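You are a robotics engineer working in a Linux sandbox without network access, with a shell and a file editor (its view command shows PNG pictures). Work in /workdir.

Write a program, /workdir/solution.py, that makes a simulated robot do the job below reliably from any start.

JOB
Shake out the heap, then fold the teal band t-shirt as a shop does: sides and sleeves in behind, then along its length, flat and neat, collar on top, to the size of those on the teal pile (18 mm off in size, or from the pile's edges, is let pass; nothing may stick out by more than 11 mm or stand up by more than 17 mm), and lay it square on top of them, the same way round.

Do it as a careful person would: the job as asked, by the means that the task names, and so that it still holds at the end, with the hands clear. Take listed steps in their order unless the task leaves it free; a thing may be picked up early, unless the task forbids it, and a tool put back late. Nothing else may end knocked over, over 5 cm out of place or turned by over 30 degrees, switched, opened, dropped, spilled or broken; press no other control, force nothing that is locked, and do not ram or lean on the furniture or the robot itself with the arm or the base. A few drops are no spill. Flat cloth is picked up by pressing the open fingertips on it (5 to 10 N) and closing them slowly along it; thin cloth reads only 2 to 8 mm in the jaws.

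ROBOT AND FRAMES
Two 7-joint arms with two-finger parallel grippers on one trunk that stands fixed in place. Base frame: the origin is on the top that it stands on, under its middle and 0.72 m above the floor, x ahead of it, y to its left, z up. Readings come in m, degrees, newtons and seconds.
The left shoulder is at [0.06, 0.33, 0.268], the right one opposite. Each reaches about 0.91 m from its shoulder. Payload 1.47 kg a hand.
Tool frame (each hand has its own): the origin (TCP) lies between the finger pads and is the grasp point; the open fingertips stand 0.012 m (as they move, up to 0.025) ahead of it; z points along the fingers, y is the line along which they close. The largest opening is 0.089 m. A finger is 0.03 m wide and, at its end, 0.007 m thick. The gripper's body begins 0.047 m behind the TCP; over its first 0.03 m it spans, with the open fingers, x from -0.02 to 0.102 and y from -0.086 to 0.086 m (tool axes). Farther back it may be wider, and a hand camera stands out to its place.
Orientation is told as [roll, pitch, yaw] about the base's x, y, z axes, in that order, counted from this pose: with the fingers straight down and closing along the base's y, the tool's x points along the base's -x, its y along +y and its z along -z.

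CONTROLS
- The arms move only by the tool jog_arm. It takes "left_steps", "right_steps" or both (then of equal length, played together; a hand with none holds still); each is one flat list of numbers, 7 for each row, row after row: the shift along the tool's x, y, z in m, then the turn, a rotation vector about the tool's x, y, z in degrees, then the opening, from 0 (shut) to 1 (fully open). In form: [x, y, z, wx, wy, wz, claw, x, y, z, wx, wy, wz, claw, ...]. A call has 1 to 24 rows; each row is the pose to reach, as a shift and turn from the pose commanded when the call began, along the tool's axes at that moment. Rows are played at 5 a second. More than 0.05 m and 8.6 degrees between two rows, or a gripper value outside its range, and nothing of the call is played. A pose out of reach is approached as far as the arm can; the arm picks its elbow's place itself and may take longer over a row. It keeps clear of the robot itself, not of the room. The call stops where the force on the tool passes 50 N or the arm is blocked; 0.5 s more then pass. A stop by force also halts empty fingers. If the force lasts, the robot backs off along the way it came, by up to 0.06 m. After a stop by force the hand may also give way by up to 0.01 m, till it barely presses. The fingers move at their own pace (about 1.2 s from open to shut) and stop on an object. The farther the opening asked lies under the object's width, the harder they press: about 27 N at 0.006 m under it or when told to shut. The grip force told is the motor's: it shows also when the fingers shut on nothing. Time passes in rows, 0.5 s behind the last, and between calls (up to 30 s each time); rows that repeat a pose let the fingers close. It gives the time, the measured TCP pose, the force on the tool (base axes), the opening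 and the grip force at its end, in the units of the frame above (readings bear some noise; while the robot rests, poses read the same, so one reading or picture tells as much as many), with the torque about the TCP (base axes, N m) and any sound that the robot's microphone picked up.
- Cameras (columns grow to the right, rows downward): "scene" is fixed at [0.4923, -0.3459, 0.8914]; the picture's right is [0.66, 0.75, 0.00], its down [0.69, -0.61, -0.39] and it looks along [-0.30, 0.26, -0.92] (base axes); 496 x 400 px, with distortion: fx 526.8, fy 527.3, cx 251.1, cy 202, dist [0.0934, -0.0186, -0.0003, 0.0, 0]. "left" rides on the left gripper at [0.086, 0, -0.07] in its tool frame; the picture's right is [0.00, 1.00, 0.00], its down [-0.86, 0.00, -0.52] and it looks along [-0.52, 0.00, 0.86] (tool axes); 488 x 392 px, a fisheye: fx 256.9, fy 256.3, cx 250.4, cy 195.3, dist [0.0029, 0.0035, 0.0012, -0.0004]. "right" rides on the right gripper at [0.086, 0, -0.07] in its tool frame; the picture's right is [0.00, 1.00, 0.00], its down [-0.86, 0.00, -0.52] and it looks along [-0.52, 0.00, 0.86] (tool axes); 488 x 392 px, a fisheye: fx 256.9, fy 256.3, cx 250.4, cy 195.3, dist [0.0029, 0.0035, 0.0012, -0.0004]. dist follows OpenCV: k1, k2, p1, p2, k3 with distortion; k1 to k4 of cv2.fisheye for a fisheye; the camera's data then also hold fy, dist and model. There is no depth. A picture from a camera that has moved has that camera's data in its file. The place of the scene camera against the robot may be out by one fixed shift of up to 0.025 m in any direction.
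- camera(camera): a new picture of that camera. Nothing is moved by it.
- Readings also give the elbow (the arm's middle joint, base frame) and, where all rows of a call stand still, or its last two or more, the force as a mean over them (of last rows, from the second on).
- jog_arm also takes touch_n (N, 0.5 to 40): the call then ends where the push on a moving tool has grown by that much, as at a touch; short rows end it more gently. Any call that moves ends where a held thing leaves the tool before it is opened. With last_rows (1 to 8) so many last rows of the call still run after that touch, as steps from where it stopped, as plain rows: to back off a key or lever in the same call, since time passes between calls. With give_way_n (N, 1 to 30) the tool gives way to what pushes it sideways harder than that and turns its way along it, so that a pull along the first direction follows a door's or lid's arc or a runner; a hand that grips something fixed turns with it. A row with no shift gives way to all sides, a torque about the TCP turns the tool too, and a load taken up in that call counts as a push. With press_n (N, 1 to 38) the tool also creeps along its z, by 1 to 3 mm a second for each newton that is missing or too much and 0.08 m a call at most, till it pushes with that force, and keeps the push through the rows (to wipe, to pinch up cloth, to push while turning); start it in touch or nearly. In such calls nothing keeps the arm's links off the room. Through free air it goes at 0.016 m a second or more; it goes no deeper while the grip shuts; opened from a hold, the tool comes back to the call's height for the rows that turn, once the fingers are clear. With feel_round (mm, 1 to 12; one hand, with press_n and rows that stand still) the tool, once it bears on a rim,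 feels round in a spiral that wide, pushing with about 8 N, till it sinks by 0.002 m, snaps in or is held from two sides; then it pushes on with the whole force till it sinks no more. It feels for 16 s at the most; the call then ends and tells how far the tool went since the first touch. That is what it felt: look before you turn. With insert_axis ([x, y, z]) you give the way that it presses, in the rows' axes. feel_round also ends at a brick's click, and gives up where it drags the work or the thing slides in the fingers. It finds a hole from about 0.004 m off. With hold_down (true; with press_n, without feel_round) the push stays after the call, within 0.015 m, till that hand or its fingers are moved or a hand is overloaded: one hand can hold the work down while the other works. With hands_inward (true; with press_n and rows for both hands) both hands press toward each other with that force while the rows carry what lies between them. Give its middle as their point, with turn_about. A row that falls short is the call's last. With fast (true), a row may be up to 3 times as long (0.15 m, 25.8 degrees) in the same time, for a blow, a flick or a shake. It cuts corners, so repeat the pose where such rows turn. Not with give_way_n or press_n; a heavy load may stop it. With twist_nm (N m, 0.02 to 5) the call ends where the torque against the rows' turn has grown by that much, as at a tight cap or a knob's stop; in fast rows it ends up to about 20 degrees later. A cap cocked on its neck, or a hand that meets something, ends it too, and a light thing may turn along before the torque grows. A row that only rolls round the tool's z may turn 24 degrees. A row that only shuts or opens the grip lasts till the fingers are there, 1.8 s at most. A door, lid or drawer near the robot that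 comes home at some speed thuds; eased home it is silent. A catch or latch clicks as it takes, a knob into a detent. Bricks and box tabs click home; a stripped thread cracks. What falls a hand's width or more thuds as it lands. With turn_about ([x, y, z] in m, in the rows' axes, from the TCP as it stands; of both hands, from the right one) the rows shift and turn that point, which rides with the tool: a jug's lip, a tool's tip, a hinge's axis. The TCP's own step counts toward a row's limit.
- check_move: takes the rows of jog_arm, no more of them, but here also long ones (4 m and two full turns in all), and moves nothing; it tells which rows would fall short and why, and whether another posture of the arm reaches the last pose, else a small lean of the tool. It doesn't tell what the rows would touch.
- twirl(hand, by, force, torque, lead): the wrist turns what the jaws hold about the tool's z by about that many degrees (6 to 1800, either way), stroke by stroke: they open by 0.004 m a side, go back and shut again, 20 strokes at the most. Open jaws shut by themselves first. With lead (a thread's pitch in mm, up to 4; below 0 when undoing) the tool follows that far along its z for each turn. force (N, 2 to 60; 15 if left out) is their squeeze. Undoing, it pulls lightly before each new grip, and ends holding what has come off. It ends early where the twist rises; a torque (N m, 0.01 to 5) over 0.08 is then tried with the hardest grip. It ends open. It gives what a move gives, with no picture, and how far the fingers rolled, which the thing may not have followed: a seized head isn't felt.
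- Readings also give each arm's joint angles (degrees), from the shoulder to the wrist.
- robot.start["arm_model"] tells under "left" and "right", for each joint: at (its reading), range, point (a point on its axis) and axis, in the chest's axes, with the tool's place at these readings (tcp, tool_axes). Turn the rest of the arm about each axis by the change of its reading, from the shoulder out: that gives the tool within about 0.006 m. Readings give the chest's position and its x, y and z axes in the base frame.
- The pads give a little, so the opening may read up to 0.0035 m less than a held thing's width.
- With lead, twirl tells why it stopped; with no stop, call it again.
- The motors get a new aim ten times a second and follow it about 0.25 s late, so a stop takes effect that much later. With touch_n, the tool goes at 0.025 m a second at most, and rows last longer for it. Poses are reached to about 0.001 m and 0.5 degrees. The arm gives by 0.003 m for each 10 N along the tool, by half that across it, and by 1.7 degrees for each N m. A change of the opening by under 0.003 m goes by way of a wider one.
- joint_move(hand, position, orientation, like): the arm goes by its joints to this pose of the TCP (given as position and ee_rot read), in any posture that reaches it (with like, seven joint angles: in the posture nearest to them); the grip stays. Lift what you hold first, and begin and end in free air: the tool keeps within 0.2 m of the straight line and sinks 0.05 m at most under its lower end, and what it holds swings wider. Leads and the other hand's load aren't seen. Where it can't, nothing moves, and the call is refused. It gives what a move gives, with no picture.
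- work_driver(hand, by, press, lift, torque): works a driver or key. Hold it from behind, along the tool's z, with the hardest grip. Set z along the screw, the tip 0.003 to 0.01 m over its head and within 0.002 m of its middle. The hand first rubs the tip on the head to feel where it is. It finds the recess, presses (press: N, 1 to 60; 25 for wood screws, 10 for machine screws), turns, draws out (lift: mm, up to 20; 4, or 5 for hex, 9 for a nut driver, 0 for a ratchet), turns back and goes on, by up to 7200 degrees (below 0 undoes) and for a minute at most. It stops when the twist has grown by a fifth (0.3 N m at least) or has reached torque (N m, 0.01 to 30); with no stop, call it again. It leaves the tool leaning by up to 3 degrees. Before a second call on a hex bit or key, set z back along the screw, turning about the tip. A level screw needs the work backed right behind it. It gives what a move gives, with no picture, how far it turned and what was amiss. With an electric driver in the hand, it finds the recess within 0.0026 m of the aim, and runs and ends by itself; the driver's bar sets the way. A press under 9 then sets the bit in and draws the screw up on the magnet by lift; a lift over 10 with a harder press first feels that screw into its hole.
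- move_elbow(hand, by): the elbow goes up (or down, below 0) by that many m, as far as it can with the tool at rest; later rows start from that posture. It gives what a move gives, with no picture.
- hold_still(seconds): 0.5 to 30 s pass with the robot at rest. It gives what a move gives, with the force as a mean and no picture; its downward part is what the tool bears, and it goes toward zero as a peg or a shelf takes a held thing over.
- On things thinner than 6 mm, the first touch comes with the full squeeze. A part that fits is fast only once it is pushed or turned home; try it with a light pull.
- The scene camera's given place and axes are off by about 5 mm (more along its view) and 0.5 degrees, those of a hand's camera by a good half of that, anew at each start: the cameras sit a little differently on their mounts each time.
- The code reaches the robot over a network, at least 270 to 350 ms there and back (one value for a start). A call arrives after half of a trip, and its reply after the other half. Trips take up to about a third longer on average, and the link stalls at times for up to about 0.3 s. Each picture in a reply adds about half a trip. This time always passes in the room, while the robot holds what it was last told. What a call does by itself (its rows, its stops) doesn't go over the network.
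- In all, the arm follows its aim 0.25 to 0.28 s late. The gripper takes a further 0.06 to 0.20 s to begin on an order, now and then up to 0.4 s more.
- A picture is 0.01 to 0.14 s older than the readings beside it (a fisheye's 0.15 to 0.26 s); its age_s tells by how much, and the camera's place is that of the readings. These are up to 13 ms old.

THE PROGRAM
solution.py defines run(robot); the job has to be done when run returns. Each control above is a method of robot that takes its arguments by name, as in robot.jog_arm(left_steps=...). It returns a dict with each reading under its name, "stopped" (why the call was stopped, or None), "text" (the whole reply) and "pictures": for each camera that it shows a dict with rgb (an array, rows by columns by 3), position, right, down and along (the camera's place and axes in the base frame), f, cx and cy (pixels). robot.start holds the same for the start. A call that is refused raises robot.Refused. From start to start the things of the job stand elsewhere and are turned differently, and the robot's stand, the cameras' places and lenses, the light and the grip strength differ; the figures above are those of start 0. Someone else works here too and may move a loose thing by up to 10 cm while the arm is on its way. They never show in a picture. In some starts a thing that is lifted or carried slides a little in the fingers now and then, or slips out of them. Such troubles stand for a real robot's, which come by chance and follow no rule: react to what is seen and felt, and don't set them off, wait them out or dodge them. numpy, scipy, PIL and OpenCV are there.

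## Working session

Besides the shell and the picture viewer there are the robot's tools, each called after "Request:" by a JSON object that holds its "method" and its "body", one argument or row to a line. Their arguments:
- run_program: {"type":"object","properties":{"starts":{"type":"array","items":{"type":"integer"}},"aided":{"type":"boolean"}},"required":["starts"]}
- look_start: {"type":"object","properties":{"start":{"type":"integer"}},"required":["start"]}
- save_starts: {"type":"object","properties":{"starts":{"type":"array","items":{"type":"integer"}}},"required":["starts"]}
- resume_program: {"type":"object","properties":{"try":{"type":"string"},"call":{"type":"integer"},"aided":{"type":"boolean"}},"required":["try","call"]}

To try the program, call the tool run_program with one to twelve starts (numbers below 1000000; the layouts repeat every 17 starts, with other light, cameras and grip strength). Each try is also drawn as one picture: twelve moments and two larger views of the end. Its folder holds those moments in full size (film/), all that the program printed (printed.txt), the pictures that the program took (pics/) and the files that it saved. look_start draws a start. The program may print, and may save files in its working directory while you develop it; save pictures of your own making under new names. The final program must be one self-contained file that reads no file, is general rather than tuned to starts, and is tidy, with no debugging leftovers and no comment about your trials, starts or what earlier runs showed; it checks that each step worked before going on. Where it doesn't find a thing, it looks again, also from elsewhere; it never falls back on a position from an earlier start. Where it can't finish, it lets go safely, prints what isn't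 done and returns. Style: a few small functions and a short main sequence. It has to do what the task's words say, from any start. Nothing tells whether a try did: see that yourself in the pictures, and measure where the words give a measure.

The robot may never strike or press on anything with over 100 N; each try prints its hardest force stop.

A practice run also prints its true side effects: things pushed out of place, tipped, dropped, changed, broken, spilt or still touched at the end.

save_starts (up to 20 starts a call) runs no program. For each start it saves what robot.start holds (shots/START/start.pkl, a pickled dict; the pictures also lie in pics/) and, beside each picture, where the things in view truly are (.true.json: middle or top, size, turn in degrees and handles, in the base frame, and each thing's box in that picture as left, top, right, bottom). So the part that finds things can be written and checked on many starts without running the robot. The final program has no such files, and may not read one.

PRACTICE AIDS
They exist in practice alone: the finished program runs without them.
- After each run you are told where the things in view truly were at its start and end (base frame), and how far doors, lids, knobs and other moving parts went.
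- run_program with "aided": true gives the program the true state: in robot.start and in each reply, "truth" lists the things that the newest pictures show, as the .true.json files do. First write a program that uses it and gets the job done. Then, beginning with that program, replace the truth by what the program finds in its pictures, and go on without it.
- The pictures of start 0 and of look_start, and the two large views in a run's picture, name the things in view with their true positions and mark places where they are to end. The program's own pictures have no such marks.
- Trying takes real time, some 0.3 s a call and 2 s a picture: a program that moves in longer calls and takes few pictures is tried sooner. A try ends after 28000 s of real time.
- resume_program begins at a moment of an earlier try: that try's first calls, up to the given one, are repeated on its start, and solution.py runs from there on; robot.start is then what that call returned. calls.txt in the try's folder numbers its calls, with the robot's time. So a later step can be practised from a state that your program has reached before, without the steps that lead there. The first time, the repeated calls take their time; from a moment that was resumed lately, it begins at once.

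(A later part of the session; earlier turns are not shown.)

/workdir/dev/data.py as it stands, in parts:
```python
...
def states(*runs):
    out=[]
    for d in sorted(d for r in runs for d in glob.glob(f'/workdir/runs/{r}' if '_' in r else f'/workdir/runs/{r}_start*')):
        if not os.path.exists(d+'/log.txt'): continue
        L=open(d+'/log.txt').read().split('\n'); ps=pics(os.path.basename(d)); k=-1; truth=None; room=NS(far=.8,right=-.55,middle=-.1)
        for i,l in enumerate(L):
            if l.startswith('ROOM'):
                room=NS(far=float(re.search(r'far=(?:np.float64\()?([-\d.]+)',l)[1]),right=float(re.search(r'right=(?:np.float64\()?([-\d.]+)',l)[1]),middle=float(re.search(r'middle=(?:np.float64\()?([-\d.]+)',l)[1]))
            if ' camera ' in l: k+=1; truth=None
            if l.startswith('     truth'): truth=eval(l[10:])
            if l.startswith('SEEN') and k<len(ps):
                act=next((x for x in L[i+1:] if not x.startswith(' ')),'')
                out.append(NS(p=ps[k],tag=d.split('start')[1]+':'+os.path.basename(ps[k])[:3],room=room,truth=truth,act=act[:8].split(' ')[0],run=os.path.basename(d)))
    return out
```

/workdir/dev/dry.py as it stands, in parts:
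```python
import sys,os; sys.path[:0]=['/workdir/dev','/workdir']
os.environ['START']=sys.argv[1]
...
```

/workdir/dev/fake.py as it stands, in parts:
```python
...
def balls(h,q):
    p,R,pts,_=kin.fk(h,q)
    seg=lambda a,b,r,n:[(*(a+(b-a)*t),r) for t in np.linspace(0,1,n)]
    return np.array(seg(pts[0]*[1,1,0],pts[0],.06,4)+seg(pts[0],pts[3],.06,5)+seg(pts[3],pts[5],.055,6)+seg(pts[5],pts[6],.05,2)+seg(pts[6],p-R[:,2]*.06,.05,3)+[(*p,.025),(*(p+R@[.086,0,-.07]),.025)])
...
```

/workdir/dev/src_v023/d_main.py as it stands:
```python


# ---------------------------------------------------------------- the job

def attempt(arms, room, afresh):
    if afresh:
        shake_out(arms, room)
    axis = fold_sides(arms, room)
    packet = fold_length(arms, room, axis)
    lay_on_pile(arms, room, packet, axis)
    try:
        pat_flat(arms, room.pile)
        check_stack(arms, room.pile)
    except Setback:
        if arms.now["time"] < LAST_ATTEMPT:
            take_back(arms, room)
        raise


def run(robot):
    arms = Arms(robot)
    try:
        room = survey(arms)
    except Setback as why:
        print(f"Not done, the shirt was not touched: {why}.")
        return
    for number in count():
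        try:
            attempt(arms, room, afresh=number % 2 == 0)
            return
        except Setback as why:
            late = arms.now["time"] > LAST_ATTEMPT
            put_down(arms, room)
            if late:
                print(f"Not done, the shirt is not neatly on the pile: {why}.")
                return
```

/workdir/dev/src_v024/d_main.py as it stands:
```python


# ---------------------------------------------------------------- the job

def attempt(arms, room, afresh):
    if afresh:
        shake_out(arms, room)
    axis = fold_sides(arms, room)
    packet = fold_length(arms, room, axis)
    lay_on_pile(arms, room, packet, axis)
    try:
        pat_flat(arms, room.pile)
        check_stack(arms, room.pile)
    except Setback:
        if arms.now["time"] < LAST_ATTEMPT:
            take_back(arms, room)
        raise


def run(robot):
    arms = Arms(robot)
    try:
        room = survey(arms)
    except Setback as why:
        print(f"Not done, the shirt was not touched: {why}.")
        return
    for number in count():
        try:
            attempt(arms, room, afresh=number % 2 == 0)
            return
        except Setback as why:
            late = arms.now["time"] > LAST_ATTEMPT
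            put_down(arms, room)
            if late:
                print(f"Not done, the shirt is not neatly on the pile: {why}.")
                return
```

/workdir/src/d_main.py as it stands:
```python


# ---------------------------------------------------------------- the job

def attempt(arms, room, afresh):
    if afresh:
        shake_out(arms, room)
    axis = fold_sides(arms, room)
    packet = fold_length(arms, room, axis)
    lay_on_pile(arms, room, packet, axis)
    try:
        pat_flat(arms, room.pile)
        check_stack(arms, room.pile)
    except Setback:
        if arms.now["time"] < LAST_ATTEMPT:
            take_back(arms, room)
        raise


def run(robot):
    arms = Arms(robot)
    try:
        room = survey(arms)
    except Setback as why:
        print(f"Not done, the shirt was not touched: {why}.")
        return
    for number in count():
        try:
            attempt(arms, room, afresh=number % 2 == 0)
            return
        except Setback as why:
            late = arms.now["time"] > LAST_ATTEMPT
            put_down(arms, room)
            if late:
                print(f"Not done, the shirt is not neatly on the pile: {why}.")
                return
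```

View /workdir/runs/024_start72/film.png

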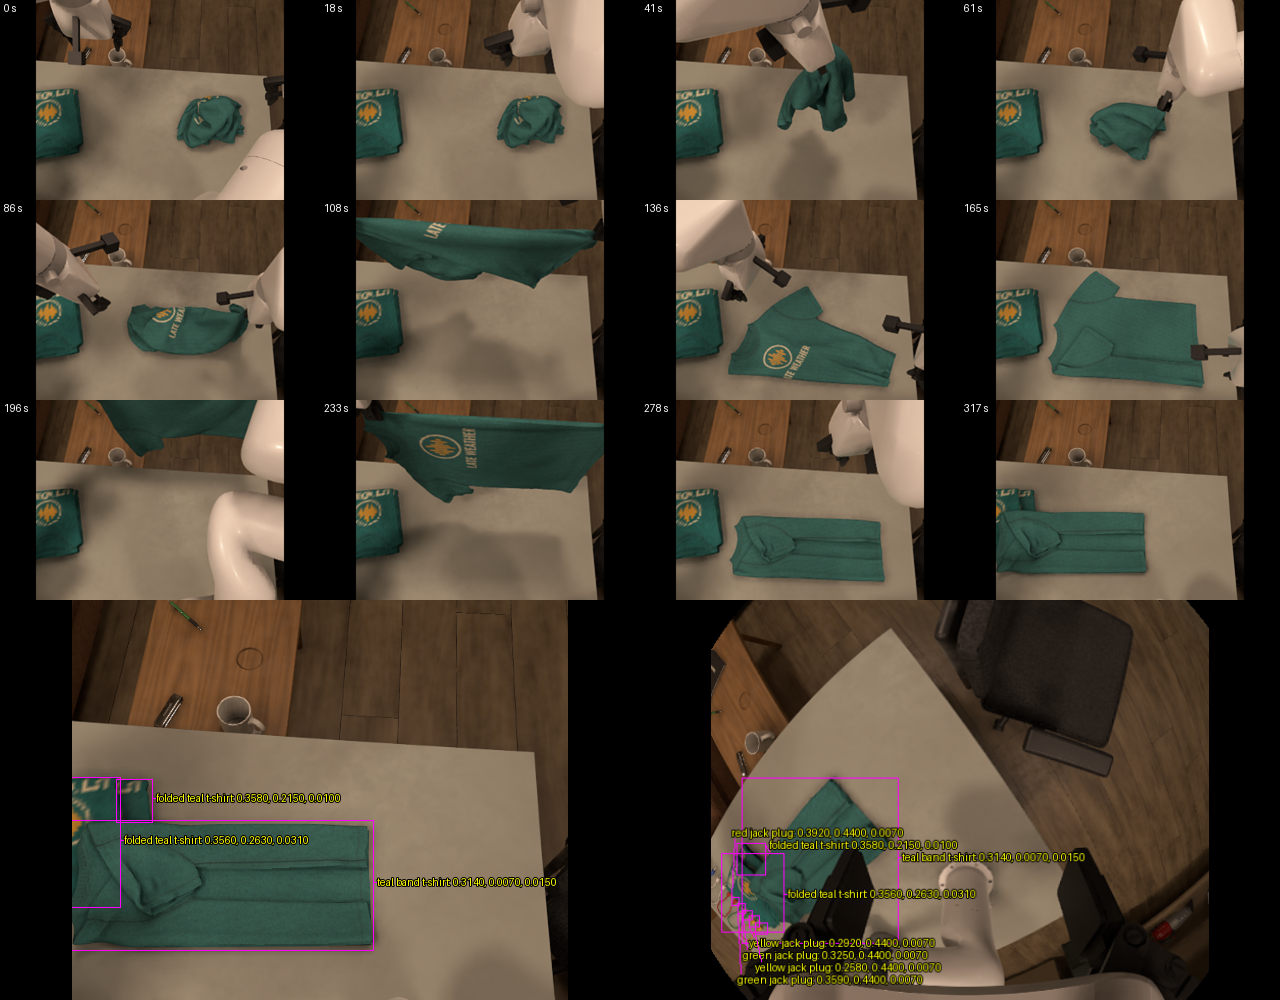

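```bash
cd /workdir; grep -h "would meet" runs/02[234]_start*/log.txt | sed 's/.*jog_arm//' | cut -c1-420 | head -12; cat > /tmp/cl.py <<'E'
import sys,re,glob; sys.path[:0]=['/workdir/dev','/workdir']
import numpy as np, kin, fake
names=['base']*4+['upper']*5+['fore']*6+['wrist']*2+['hand']*3+['tcp','cam']
def worst(q):
    a,b=fake.balls('left',q['left']),fake.balls('right',q['right'])
    d=np.linalg.norm(a[:,None,:3]-b[None,:,:3],axis=2)-a[:,None,3]-b[None,:,3]
    d2=d[:-1,:-1]; i,j=np.unravel_index(d2.argmin(),d2.shape); return round(d2.min(),3),names[i],i,names[j],j,'cam',round(min(d[-1].min(),d[:,-1].min()),3)
out=[]
for f in glob.glob('/workdir/runs/02[234]_start*/log.txt'):
    for l in open(f):
        m=re.search(r'#(\d+) .* L (\[.*?\]) .*?q(\[.*?\]) R (\[.*?\]) .*?q(\[.*?\])',l)
        if m:
            w=worst({'left':eval(m[3]),'right':eval(m[5])})
            if w[0]<0.05 or 'would meet' in l: out.append((w,'MEET' if 'would meet' in l else '',f[14:25],m[1],np.round(eval(m[2]),2),np.round(eval(m[4]),2)))
for o in sorted(out,key=lambda o:o[0][0])[:45]: print(*[str(x).replace('np.float64','').replace('np.int64','') for x in o])
E
python3 /tmp/cl.py
```

```text
 24   L [0.5116, -0.0346, 0.3044] F[0.0, 0.2, 0.6] w39.5 q[-94, -50, 94, 72, 48, 98, 176] R [0.2356, -0.0681, 0.3069] F[0.4, 1.0, -0.7] w39.7 q[-14, -56, 45, 131, 36, 94, 20] left hand out of reach, approached as far as the arm can: row 21 (row 21: the arm would meet the other arm; short by 0.018 m and 7.0 degrees)
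 2   L [0.5108, -0.0346, 0.3344] F[-1.2, -0.4, -0.1] w36.1 q[-97, -51, 91, 66, 52, 105, 176] left hand out of reach, approached as far as the arm can: row 2 (row 2: the arm would meet the other arm; short by 0.01 m and 0.0 degrees)
 2   R [0.2356, -0.0678, 0.3176] F[0.4, -1.7, 0.7] w35.6 q[-14, -55, 44, 129, 35, 95, 20] right hand out of reach, approached as far as the arm can: row 2 (row 2: the arm would meet the other arm; short by 0.028 m and 0.0 degrees)
 11   L [0.2153, 0.1759, 0.0817] F[-0.6, 0.6, -0.7] w2.6 q[53, -31, -10, 170, -6, 48, -129] R [0.3695, 0.1942, 0.0794] F[-0.8, -0.8, 0.7] w4.6 q[43, 38, 21, 91, -16, 54, 66] left hand out of reach, approached as far as the arm can: row 9 (row 9: the arm would meet the other arm; short by 0.013 m and 1.0 degrees)
 17   L [0.2754, -0.0115, 0.1016] F[-0.8, 0.0, -0.8] w3.4 q[72, 3, -13, 135, -3, 48, -116] R [0.4267, -0.0275, 0.0977] F[0.2, -0.3, -0.1] w2.6 q[30, 8, 6, 133, 22, 33, 15] left hand out of reach, approached as far as the arm can: row 10 (row 10: the arm would meet the other arm; short by 0.02 m and 0.0 degrees)
 5   L [0.2622, -0.1902, 0.2605] F[1.3, 0.4, 0.2] w36.0 q[76, 18, -8, 88, 2, 76, -112] R [0.4612, -0.181, 0.2921] F[0.3, -0.6, -0.5] w35.1 q[13, -10, 7, 117, 1, 73, 19] left hand out of reach, approached as far as the arm can: row 5 (row 5: the arm would meet the other arm; short by 0.032 m and 2.0 degrees)
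 2   L [0.2621, -0.19, 0.2715] F[-0.6, -0.6, 0.5] w36.0 q[75, 18, -8, 86, 2, 78, -112] left hand out of reach, approached as far as the arm can: row 2 (row 2: the arm would meet the other arm; short by 0.029 m and 0.0 degrees)
 5   L [0.2567, -0.1896, 0.2597] F[0.9, -0.7, -0.2] w36.1 q[62, 18, 9, 89, -3, 76, -106] R [0.4523, -0.1783, 0.2908] F[0.5, -0.7, -0.4] w35.2 q[12, -11, 8, 118, 2, 73, 16] left hand out of reach, approached as far as the arm can: row 5 (row 5: the arm would meet the other arm; short by 0.033 m and 2.0 degrees)
 2   L [0.2571, -0.1902, 0.2705] F[0.5, -0.1, -0.7] w36.1 q[62, 18, 9, 87, -3, 78, -106] left hand out of reach, approached as far as the arm can: row 2 (row 2: the arm would meet the other arm; short by 0.029 m and 0.0 degrees)
 5   L [0.2624, -0.1911, 0.2613] F[0.3, -0.4, 0.4] w35.7 q[71, 18, -3, 88, 0, 76, -111] R [0.4614, -0.1864, 0.2932] F[0.6, -0.1, -1.4] w35.5 q[12, -10, 7, 117, 1, 73, 18] left hand out of reach, approached as far as the arm can: row 5 (row 5: the arm would meet the other arm; short by 0.028 m and 2.0 degrees)
 2   L [0.2621, -0.1908, 0.273] F[-0.4, -0.6, 0.4] w35.7 q[71, 18, -2, 86, 0, 78, -111] left hand out of reach, approached as far as the arm can: row 2 (row 2: the arm would meet the other arm; short by 0.027 m and 0.0 degrees)
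((0.018), 'fore', (14), 'fore', (13), 'cam', (0.1))  024_start74 114 [ 0.28 -0.18  0.04] [ 0.44 -0.18  0.04]
((0.021), 'fore', (14), 'fore', (12), 'cam', (0.091)) MEET 024_start74 116 [ 0.26 -0.19  0.26] [ 0.46 -0.18  0.29]
((0.021), 'fore', (14), 'fore', (13), 'cam', (0.101))  024_start82 144 [ 0.28 -0.18  0.04] [ 0.44 -0.18  0.04]
((0.021), 'fore', (14), 'fore', (13), 'cam', (0.102))  024_start78 112 [ 0.27 -0.18  0.04] [ 0.43 -0.18  0.04]
((0.023), 'wrist', (16), 'wrist', (16), 'cam', (-0.018))  023_start53 129 [ 0.4  -0.35  0.03] [ 0.25 -0.37  0.03]
((0.023), 'fore', (14), 'fore', (12), 'cam', (0.089)) MEET 024_start78 114 [ 0.26 -0.19  0.26] [ 0.45 -0.18  0.29]
((0.024), 'wrist', (16), 'fore', (13), 'cam', (0.118))  024_start77 146 [ 0.27 -0.17  0.29] [ 0.47 -0.18  0.29]
((0.025), 'fore', (11), 'wrist', (16), 'cam', (0.081)) MEET 023_start67 48 [ 0.51 -0.03  0.3 ] [ 0.24 -0.07  0.31]
((0.025), 'wrist', (16), 'wrist', (16), 'cam', (-0.014))  023_start53 76 [ 0.4  -0.36  0.04] [ 0.24 -0.38  0.04]
((0.026), 'wrist', (16), 'wrist', (16), 'cam', (-0.015))  023_start53 78 [ 0.4  -0.36  0.05] [ 0.25 -0.38  0.04]
((0.026), 'fore', (14), 'fore', (12), 'cam', (0.098)) MEET 024_start82 146 [ 0.26 -0.19  0.26] [ 0.46 -0.19  0.29]
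((0.026), 'fore', (14), 'fore', (13), 'cam', (0.11))  024_start75 185 [ 0.27 -0.17  0.04] [ 0.43 -0.18  0.04]
((0.026), 'wrist', (16), 'fore', (13), 'cam', (0.102))  024_start75 187 [ 0.26 -0.18  0.29] [ 0.45 -0.18  0.29]
((0.027), 'wrist', (16), 'wrist', (16), 'cam', (-0.014))  023_start53 128 [ 0.4  -0.35  0.04] [ 0.25 -0.37  0.04]
((0.028), 'fore', (14), 'fore', (12), 'cam', (0.082))  024_start74 115 [ 0.26 -0.19  0.1 ] [ 0.46 -0.19  0.1 ]
((0.029), 'wrist', (16), 'wrist', (16), 'cam', (-0.007))  023_start53 79 [ 0.4  -0.36  0.04] [ 0.24 -0.38  0.03]
((0.03), 'wrist', (16), 'wrist', (16), 'cam', (-0.01))  023_start53 77 [ 0.4  -0.36  0.03] [ 0.24 -0.37  0.03]
((0.03), 'wrist', (16), 'wrist', (16), 'cam', (-0.008))  022_start34 69 [ 0.41 -0.32  0.04] [ 0.25 -0.35  0.04]
((0.031), 'fore', (14), 'fore', (14), 'cam', (0.002))  023_start57 89 [0.37 0.12 0.04] [0.22 0.09 0.04]
((0.031), 'wrist', (16), 'wrist', (16), 'cam', (-0.008))  022_start34 70 [ 0.41 -0.33  0.03] [ 0.25 -0.35  0.03]
((0.033), 'hand', (18), 'hand', (18), 'cam', (-0.021))  023_start67 145 [ 0.41 -0.42  0.03] [ 0.25 -0.42  0.03]
((0.033), 'fore', (14), 'fore', (13), 'cam', (0.079))  024_start70 128 [ 0.23 -0.17  0.04] [ 0.39 -0.18  0.04]
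((0.033), 'wrist', (16), 'fore', (13), 'cam', (0.083))  024_start70 130 [ 0.21 -0.18  0.29] [ 0.41 -0.18  0.29]
((0.033), 'fore', (14), 'fore', (12), 'cam', (0.077))  024_start78 113 [ 0.25 -0.19  0.1 ] [ 0.45 -0.19  0.1 ]
((0.036), 'fore', (14), 'wrist', (16), 'cam', (0.005))  023_start53 130 [0.34 0.05 0.04] [0.18 0.02 0.04]
((0.036), 'fore', (14), 'fore', (12), 'cam', (0.081))  024_start82 145 [ 0.26 -0.19  0.1 ] [ 0.46 -0.2   0.1 ]
((0.037), 'hand', (18), 'hand', (18), 'cam', (-0.017))  023_start67 143 [ 0.4  -0.41  0.04] [ 0.25 -0.43  0.03]
((0.038), 'fore', (14), 'wrist', (16), 'cam', (0.01))  022_start43 83 [0.39 0.15 0.04] [0.22 0.12 0.04]
((0.038), 'fore', (14), 'fore', (12), 'cam', (0.089))  024_start75 186 [ 0.25 -0.18  0.1 ] [ 0.45 -0.19  0.1 ]
((0.038), 'wrist', (16), 'wrist', (16), 'cam', (-0.013))  023_start61 96 [ 0.43 -0.35  0.04] [ 0.28 -0.38  0.04]
((0.038), 'wrist', (16), 'wrist', (16), 'cam', (-0.012))  023_start61 97 [ 0.44 -0.35  0.03] [ 0.28 -0.38  0.03]
((0.038), 'fore', (14), 'fore', (13), 'cam', (0.119))  024_start77 144 [ 0.28 -0.16  0.04] [ 0.44 -0.18  0.04]
((0.039), 'wrist', (16), 'fore', (14), 'cam', (0.164)) MEET 024_start73 185 [ 0.28 -0.01  0.1 ] [ 0.43 -0.03  0.1 ]
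((0.039), 'wrist', (16), 'wrist', (16), 'cam', (0.153))  024_start78 111 [0.26 0.23 0.08] [0.41 0.24 0.08]
((0.04), 'wrist', (16), 'wrist', (16), 'cam', (-0.008))  023_start58 105 [ 0.44 -0.32  0.04] [ 0.28 -0.35  0.04]
((0.04), 'wrist', (16), 'wrist', (16), 'cam', (-0.008))  023_start58 106 [ 0.44 -0.32  0.04] [ 0.28 -0.35  0.03]
((0.041), 'wrist', (16), 'wrist', (16), 'cam', (0.158)) MEET 024_start72 115 [0.22 0.18 0.08] [0.37 0.19 0.08]
((0.041), 'wrist', (16), 'wrist', (16), 'cam', (-0.008))  023_start61 95 [ 0.44 -0.35  0.03] [ 0.28 -0.38  0.03]
((0.042), 'wrist', (16), 'fore', (14), 'cam', (0.154))  024_start73 182 [0.27 0.17 0.03] [0.42 0.17 0.03]
((0.042), 'hand', (18), 'hand', (18), 'cam', (-0.011))  023_start67 142 [ 0.4  -0.4   0.05] [ 0.25 -0.43  0.04]
((0.042), 'hand', (18), 'hand', (18), 'cam', (-0.011))  023_start67 144 [ 0.4  -0.41  0.05] [ 0.25 -0.43  0.04]
((0.042), 'wrist', (16), 'wrist', (16), 'cam', (0.162))  024_start70 127 [0.23 0.23 0.08] [0.38 0.23 0.08]
((0.043), 'wrist', (16), 'wrist', (16), 'cam', (0.157))  024_start73 184 [0.26 0.23 0.08] [0.41 0.24 0.08]
((0.043), 'fore', (14), 'wrist', (16), 'cam', (0.013))  022_start34 71 [0.36 0.11 0.04] [0.2  0.08 0.04]
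((0.046), 'fore', (14), 'fore', (14), 'cam', (0.138))  023_start57 97 [0.41 0.08 0.12] [0.21 0.07 0.13]
```

```bash
cd /workdir; ls; ls src dev dev/src_v02*; wc -l src/*.py; cat dev/build.sh
```

```text
dev
pics
runs
shots
solution.py
src
start0
view
dev:
acts.py
big.py
brief.py
build.sh
c1.py
cal2.py
cal3.py
chair.py
data.py
dry.py
ev.py
fake.py
fin.py
height.py
ink.py
kin.py
last.py
lg.py
lib0.py
lib1.py
m1.py
m2.py
mont.py
ortho.py
ov.py
pbox.py
pile_t.py
pinches.py
sheet.py
spans.py
src_tuck
src_v019
src_v022
src_v023
src_v024
states.py
stk.py
sub.py
tail.py
util.py
x1.py
x2.py
x3.py
x4.py
zoom.py

dev/src_v022:
a_arms.py
b_see.py
c_act.py
d_main.py
y_var.py
z_debug.py
zz_exp.py

dev/src_v023:
a_arms.py
b_see.py
c_act.py
d_main.py
y_var.py
z_debug.py

dev/src_v024:
a_arms.py
b_see.py
c_act.py
d_main.py
y_var.py
z_debug.py

src:
a_arms.py
b_see.py
c_act.py
d_main.py
y_var.py
z_debug.py
  150 src/a_arms.py
  208 src/b_see.py
  430 src/c_act.py
   36 src/d_main.py
    3 src/y_var.py
   87 src/z_debug.py
  914 total
cd /workdir/src; cat a_arms.py b_see.py c_act.py d_main.py y_var.py z_debug.py > ../solution.py
```

```bash
cd /workdir; cat src/a_arms.py
```

```text
"""Shake out a heaped t-shirt, fold it as a shop does and lay it on the pile.

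Points and directions on the table are complex numbers: x + iy in the base frame.
"""
from contextlib import suppress
from itertools import combinations, count, product
from types import SimpleNamespace

import cv2
import numpy as np
from scipy import ndimage
from scipy.spatial.transform import Rotation as Rot

HANDS = ("left", "right")
SIDE = {"left": 1, "right": -1}
SHOULDER = {hand: 0.06 + 0.33j * SIDE[hand] for hand in HANDS}
UP = np.array([0.0, 0.0, 1.0])
REACH = 0.81                      # from a shoulder to the farthest place where cloth can be pinched
TIP = 0.0245                      # the nearly shut fingertips, ahead of the TCP
WIDTH, LENGTH, PILE_TOP = 0.21, 0.239, 0.041
LEEWAY, STICK_OUT = 0.017, 0.011
STRIP = 0.199                     # between the side creases; the layers widen it again
FOLD = 0.111                      # from the shirt's middle to where a side is pinched for its crease
LAST_ATTEMPT, LAST_SPREAD = 800, 1100     # seconds after which these are not begun any more


class Setback(Exception):
    """A step did not work; the shirt has to be put down and looked at again."""


# ---------------------------------------------------------------- moving

def unit(z):
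    return z / abs(z)


def xyz(p, z=0.0):
    return np.array([p.real, p.imag, z])


def upright(heading):
    """The tool with its fingers straight down and its camera toward heading."""
    return Rot.from_euler("xz", [np.pi, np.angle(heading)])


def pose(hand, p, z, heading=None, lean=0j, claw=None):
    """The fingertips at p and height z. They lean by lean (degrees), and to or from the shoulder as the reach asks."""
    out = unit(p - SHOULDER[hand])
    tilts = lean + np.array(sorted(range(-35, 66), key=abs)) * out
    turns = Rot.from_rotvec(xyz(-1j) * tilts.real[:, None] + xyz(1) * tilts.imag[:, None], degrees=True)
    wrist = xyz(p - SHOULDER[hand], z - 0.268) + turns.apply((0.247 + TIP) * UP - 0.076 * xyz(out))
    far = np.linalg.norm(wrist, axis=1)
    turn = turns[int(np.max([far - 0.633, 0.17 - far, 0.11 - wrist @ xyz(out), 0 * far], axis=0).argmin())]
    twist = 0 if heading is None else np.clip(np.angle(heading / out), -2.88, 2.88)
    return xyz(p, z) + TIP * turn.apply(UP), turn * upright(out * np.exp(1j * twist)), claw


class Arms:
    """Keeps the commanded poses and turns goals in the base frame into rows."""

    def __init__(self, robot):
        self.robot, self.now = robot, dict(robot.start)
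        self.pos, self.rot, self.claw = {}, {}, {}
        for hand in HANDS:
            self.sync(hand)
            self.claw[hand] = 0.0 if self.now[hand + "_grasp_force"] > 5 else 1.0

    def sync(self, hand):
        push = self.now[hand + "_wrist_force"][2]
        self.pos[hand] = np.array(self.now[hand + "_position"]) - UP * 0.0003 * push * (push > 2)
        self.rot[hand] = Rot.from_euler("xyz", self.now[hand + "_ee_rot"], degrees=True) * upright(-1)

    def tips(self, hand):
        return self.pos[hand] + self.rot[hand].apply(TIP * UP)

    def at(self, hand):
        return complex(*self.tips(hand)[:2])

    def heading(self, hand):
        return unit(complex(*self.rot[hand].apply([1, 0, 0])[:2]))

    def raised(self, hand, z=0.27):
        return pose(hand, self.at(hand), z, self.heading(hand)) if self.tips(hand)[2] < z else ()

    def holds(self, hand):
        return self.claw[hand] == 0 and self.now[hand + "_grip_width"] > 0.001

    def call(self, control, **arguments):
        try:
            self.now.update(getattr(self.robot, control)(**arguments))
        except self.robot.Refused as why:
            raise Setback(str(why)) from None

    def play(self, rows, **options):
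        """rows: for each hand, a (position, rotation, claw) for each row."""
        for first in range(0, len(next(iter(rows.values()))), 24):
            part = {hand: poses[first:first + 24] for hand, poses in rows.items()}
            steps = {}
            for hand, poses in part.items():
                back = self.rot[hand].inv()
                steps[hand + "_steps"] = [float(v) for p, r, claw in poses for v in
                                          (*back.apply(p - self.pos[hand]), *(back * r).as_rotvec(degrees=True), claw)]
            self.call("jog_arm", **steps, **options)
            stopped = self.now["stopped"]
            for hand, poses in part.items():
                self.pos[hand], self.rot[hand], self.claw[hand] = poses[-1]
                short = np.linalg.norm(self.pos[hand] - self.now[hand + "_position"])
                if stopped or "press_n" in options or short > 0.008:
                    self.sync(hand)
                if short > 0.03 and not options:
                    stopped = stopped or f"the {hand} hand fell short"
            if stopped and "touch_n" in options and "as was asked" in stopped:
                return
            if stopped:
                raise Setback(stopped)

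    def go(self, goals, step=0.045, **options):
        """goals: for each hand, a list of (position, rotation, claw); what is None or left out stays."""
        rows = {hand: [(self.pos[hand], self.rot[hand], self.claw[hand])] for hand in goals}
        for k in range(max(map(len, goals.values()))):
            legs = {}
            for hand, way in goals.items():
                old = rows[hand][-1]
                goal = (*(way[k] if k < len(way) else ()), None, None, None)
                p, r, claw = (o if g is None else g for g, o in zip(goal, old))
                legs[hand] = old, p - old[0], (old[1].inv() * r).as_rotvec(), claw
            n = max(int(np.ceil(max(np.linalg.norm(shift) / step, np.linalg.norm(spin) / 0.145, 1)))
                    for _, shift, spin, _ in legs.values())
            for hand, (old, shift, spin, claw) in legs.items():
                rows[hand] += [(old[0] + shift * t, old[1] * Rot.from_rotvec(spin * t), claw) for t in np.arange(1, n + 1) / n]
        self.play({hand: poses[1:] for hand, poses in rows.items()}, **options)

    def swing(self, hand, goal):
        """Goes by the joints, into the posture with the elbow up."""
        out = complex(*goal[0][:2]) - SHOULDER[hand]
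        azimuth, twist = (SIDE[hand] * np.angle([out, complex(*goal[1].apply([1, 0, 0])[:2]) / out], deg=True)).tolist()
        self.call("joint_move", hand=hand, position=goal[0].tolist(), like=[-azimuth, 0, 0, 90, 0, 70, twist],
                  orientation=(goal[1] * upright(-1).inv()).as_euler("xyz", degrees=True).tolist())
        self.sync(hand)

    def approach(self, goals):
        """As go, but one hand after the other goes to its first goal by the joints, so that the arms keep their posture."""
        for hand, way in goals.items():
            with suppress(Setback):
                self.swing(hand, way[0])
        self.go(goals)

    def picture(self, camera):
        return self.robot.camera(camera=camera)["pictures"][camera]
```

```bash
cd /workdir; cat src/b_see.py
```

```text
# ---------------------------------------------------------------- seeing

CELL, CORNER = 0.002, 0.85 + 0.65j
GRID = CORNER - CELL * (np.arange(450)[:, None] + 1j * np.arange(660))

# The flat shirt, from the middle of its neck: real toward the hem, imaginary across.
NECK, SLEEVE, HEM = 0.055j, 0.118 + 0.27j, 0.48 + 0.174j
TOP_EDGE = np.array([0.018 - 0.094j, 0.008 - 0.07j, -NECK, 0.011 - 0.03j, 0.015, 0.011 + 0.03j, NECK,
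                     0.008 + 0.07j, 0.045 + 0.165j, SLEEVE, 0.19 + 0.226j])
NOTCH = np.r_[TOP_EDGE[:8], TOP_EDGE[0].conjugate()]
HEM_CORNER = np.array([HEM - 0.12, HEM, HEM - 0.12j])


def from_above(pic, z):
    """The fisheye picture laid on GRID at height z."""
    rays = np.dstack([GRID.real, GRID.imag, np.full(GRID.shape, z)]) - pic["position"]
    x, y, depth = (rays @ pic[axis] for axis in ("right", "down", "along"))
    r = np.hypot(x, y) + 1e-12
    t = np.arctan2(r, depth)
    scale = t * np.polyval([*pic["dist"][3::-1], 1], t * t) / r
    return cv2.remap(pic["rgb"], (x * scale * pic["f"] + pic["cx"]).astype("f4"),
                     (y * scale * pic["fy"] + pic["cy"]).astype("f4"), cv2.INTER_LINEAR)


def greenness(pic, z):
    """Green against red, counted from the table's: about 0.56 on the shirt, 0.8 on the pile; nan where unseen."""
    rgb = from_above(pic, z)
    red, green, _ = np.moveaxis(np.log(cv2.GaussianBlur(rgb, (0, 0), 0.7) + 4.0), -1, 0)
    seen = ndimage.binary_erosion(rgb.any(axis=2), iterations=2)
    near = seen & (abs(GRID.real - 0.33) < 0.18) & (abs(GRID.imag) < 0.4)
    bright = near & (red >= np.percentile(red[near], 75))
    return np.where(seen, green - red - np.median((green - red)[bright]), np.nan)


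def largest(mask):
    labels, count = ndimage.label(mask)
    return labels == 1 + np.bincount(labels.ravel(), minlength=2)[1:].argmax() if count else mask


def hull(mask):
    filled = np.zeros(mask.shape, "u1")
    if mask.any():
        cv2.fillConvexPoly(filled, cv2.convexHull(cv2.findNonZero(mask.astype("u1"))), 1)
    return filled > 0


def pile_patch(green):
    """The cells where the pile shows."""
    shirt = ndimage.binary_opening((green > 0.35) & (green < 0.66), iterations=6)
    return hull(largest(ndimage.binary_opening(green > 0.7, iterations=3))) & ~shirt


def inside(mask, p):
    cell = (CORNER - np.asarray(p)) / CELL
    return mask[np.clip(np.rint(cell.real).astype(int), 0, mask.shape[0] - 1),
                np.clip(np.rint(cell.imag).astype(int), 0, mask.shape[1] - 1)]


def resample(line):
    way = np.r_[0, np.cumsum(abs(np.diff(line)))]
    return np.interp(np.arange(0, way[-1], 0.004), way, line)


def outline(mask):
    """The edge of the mask, clockwise."""
    col, row = max(cv2.findContours(mask.astype("u1"), cv2.RETR_EXTERNAL, cv2.CHAIN_APPROX_NONE)[0], key=len)[:, 0].T
    edge = ndimage.gaussian_filter1d(GRID[row, col], 1.5, mode="wrap")
    if (edge.conj() * np.roll(edge, -1)).imag.sum() > 0:
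        edge = edge[::-1]
    return resample(np.r_[edge, edge[0]])


def cloth(green, within, folded=False):
    """The largest teal thing: its mask, outline, area, and the places where its print shows."""
    teal = within & (green > 0.2) & ndimage.binary_dilation(green > 0.35, iterations=2)
    mask = ndimage.binary_closing(teal, iterations=2) | teal
    mask = largest(ndimage.binary_opening(ndimage.binary_fill_holes(mask), iterations=1))
    if folded:
        mask = hull(mask)
    if mask.sum() * CELL ** 2 < 0.005:
        return None
    ink = ndimage.binary_erosion(mask, iterations=4) & ~teal
    return SimpleNamespace(mask=mask, edge=outline(mask), area=mask.sum() * CELL ** 2, ink=GRID[ink],
                           face_up=ink.sum() * CELL ** 2 > 0.0008)


def rectangle(thing, long_side=None):
    """The rectangle round a thing: centre, axis (toward its print's side), length and width."""
    axes = np.exp(1j * np.radians(np.arange(0, 90, 0.5)))
    local = thing.edge[None] / axes[:, None]
    axis = axes[(np.ptp(local.real, axis=1) * np.ptp(local.imag, axis=1)).argmin()]
    toward = thing.ink.mean() - thing.edge.mean() if long_side is None else long_side
    axis = max(axis * 1j ** np.arange(4), key=lambda a: (toward / a).real)
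    local = thing.edge / axis
    (near, far), (right, left) = np.percentile(local.real, [3, 95]), np.percentile(local.imag, [7, 93])
    return SimpleNamespace(centre=axis * complex(near + far, right + left) / 2, axis=axis, length=far - near, width=left - right)


def print_place(thing, box):
    """Where the print begins below the collar, in the box's axes."""
    local = (thing.ink - box.centre) / box.axis
    return complex(np.percentile(local.real, 10), np.median(local.imag))


def beyond(box, p):
    """How far p lies outside the box; below 0 inside it."""
    local = (p - box.centre) / box.axis
    return np.maximum(abs(local.real) - box.length / 2, abs(local.imag) - box.width / 2)


def match(edge, pattern, far):
    """Lays the pattern on the edge from each of its points, as far as the table goes: misfit, origin and axis of each."""
    pattern = resample(pattern)
    runs = edge[(np.arange(len(edge))[:, None] + np.arange(len(pattern))) % len(edge)]
    weights = np.cumprod(runs.real < far - 0.005, axis=1) + 1e-6

    def mean(values):
        return (weights * values).sum(axis=1, keepdims=True) / weights.sum(axis=1, keepdims=True)
    middles, shapes = mean(runs), pattern - mean(pattern)
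    axes = unit(mean((runs - middles) * shapes.conj()))
    misfit = np.sqrt(mean(abs(runs - middles - axes * shapes) ** 2))[:, 0] + 0.02 * (1 - weights.mean(axis=1)) ** 2
    return misfit, (middles - axes * mean(pattern))[:, 0], axes[:, 0]


def fit_side(shirt, sign, far):
    """Where the neck, sleeve and hem corner of one side of the flat shirt fit the outline best, and at what cost."""
    def mirror(p):
        return p if sign > 0 else np.conj(p)
    (whole, *_), (notch, *_), (top, necks, top_axes), (low, origins, low_axes) = (
        match(shirt.edge[::sign], mirror(pattern), far) for pattern in (TOP_EDGE, NOTCH, TOP_EDGE[:-2], HEM_CORNER))
    hems = origins + low_axes * mirror(HEM)
    gap = abs(hems - (necks + top_axes * mirror(HEM))[:, None])
    body = mirror((np.linspace(0.08, 0.3, 5)[:, None] + 1j * np.linspace(0, 0.14, 4)).ravel())
    bare = 1 - inside(shirt.mask, necks[:, None] + top_axes[:, None] * body).mean(axis=1)
    cost = (whole + 2 * notch + 0.02 * bare)[:, None] + 0.25 * low + 0.04 * gap + 0.004 * abs(np.angle(low_axes / top_axes[:, None]))
    i, j = np.unravel_index(cost.argmin(), cost.shape)
    i, j = (min((k + np.arange(-n, n + 1)) % len(low), key=misfit.__getitem__) for k, misfit, n in ((i, top, 4), (j, low, 8)))
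    axis = unit((hems[j] - necks[i]) / mirror(HEM))
    shoulder = hems[j] - 0.43 * axis
    return SimpleNamespace(
        cost=cost.min(), sign=sign, axis=axis, out=axis * 1j * sign, neck=necks[i], top_axis=top_axes[i],
        hem=hems[j], low_axis=low_axes[j], square=low[j] < 0.008,
        flat=top[i] < 0.004 and low[j] < 0.005 and abs(abs(hems[j] - necks[i]) - abs(HEM)) < 0.02,
        neck_left=is_left(shoulder, hems[j]) and abs(shoulder - SHOULDER["left"]) < REACH)


def find_side(shirt, far):
    """The side that shows best; rather the far one, and rather one whose shoulder is for the left hand."""
    return min((fit_side(shirt, sign, far) for sign in (1, -1)), key=lambda s: s.cost - 0.004 * (s.out.real + s.neck_left))


def on_top_edge(side, p):
    """Where a point of the flat shirt's upper part lies."""
    return side.neck + side.top_axis * complex(p.real, p.imag * side.sign)


def is_left(p, q):
    """Whether the left hand can take p and the right hand q without the arms crossing."""
    return sum(SIDE[hand] * (abs(p - shoulder) - abs(q - shoulder)) for hand, shoulder in SHOULDER.items()) < 0.06


def first_crease(shirt, side):
    """The line of the other side's fold, if that lies straight and where it belongs: a point and its direction."""
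    local = (shirt.edge - side.neck) / side.axis
    along, across = local.real, local.imag * side.sign
    part = (across < -0.06) & (along > 0.07) & (along < HEM.real - 0.035)
    if part.sum() < 60:
        return None
    line = np.polyfit(along[part], across[part], 1)
    off = np.polyval(line, along) - across
    if abs(np.polyval(line, [0.04, HEM.real]) + STRIP / 2).max() > 0.014 or off.max() > 0.012 or off[part].min() < -0.012:
        return None
    return side.neck + side.out * line[1], unit(side.axis + side.out * line[0])


def entry(shirt, p, way, depth):
    """The point that lies depth inside the cloth's edge, on the line through p along way."""
    line = p + way * np.arange(-0.06, 0.1, 0.001)
    return line[inside(shirt.mask, line).argmax()] + way * depth


def hold_spot(room, shirt, hand, p, across):
    """The free place on the table nearest to p where both fingertips, closing along across, stand on cloth."""
    free = (GRID.real < room.far - 0.02) & (GRID.imag > room.right + 0.04) & (beyond(room.pile, GRID) > 0.03)
    places = GRID[shirt.mask & free & (abs(GRID - SHOULDER[hand]) < REACH)]
    if not len(places):
        raise Setback("the shirt lies out of reach")
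    tips = across * np.array([0.026 + 0.006j, 0.026 - 0.006j, -0.026 + 0.006j, -0.026 - 0.006j, 0.012j, -0.012j])
    off = (~inside(shirt.mask, places[:, None] + tips)).sum(axis=1)
    return places[(abs(places - p) + 0.012 * off).argmin()]


def corner_pair(shirt, held):
    """Two corners of the outline with the cloth on one side of them, other than the two held last.

    Rather a pair on the left, and its leftmost first: that tends to bring a sleeve into the left hand.
    """
    edge, places = outline(hull(shirt.mask)), GRID[shirt.mask][::10]
    turn = -np.angle((np.roll(edge, -10) - edge) / (edge - np.roll(edge, 10)))
    peaks = np.flatnonzero((turn == ndimage.maximum_filter1d(turn, 21, mode="wrap")) & (turn > 0.7))
    scores = {}
    for i, j in combinations(sorted(peaks, key=lambda k: -edge[k].imag), 2):
        p, q = edge[i], edge[j]
        share = (((places - p) / (q - p)).imag > 0).mean()
        if 0.26 < abs(p - q) < 0.57 and not all(min(abs(p - old), abs(q - old)) < 0.1 for old in held):
            scores[p, q] = min(turn[i], 1.7) + min(turn[j], 1.7) - 6 * min(share, 1 - share) + 2 * (p + q).imag
    return max(scores, key=scores.get, default=None)
```

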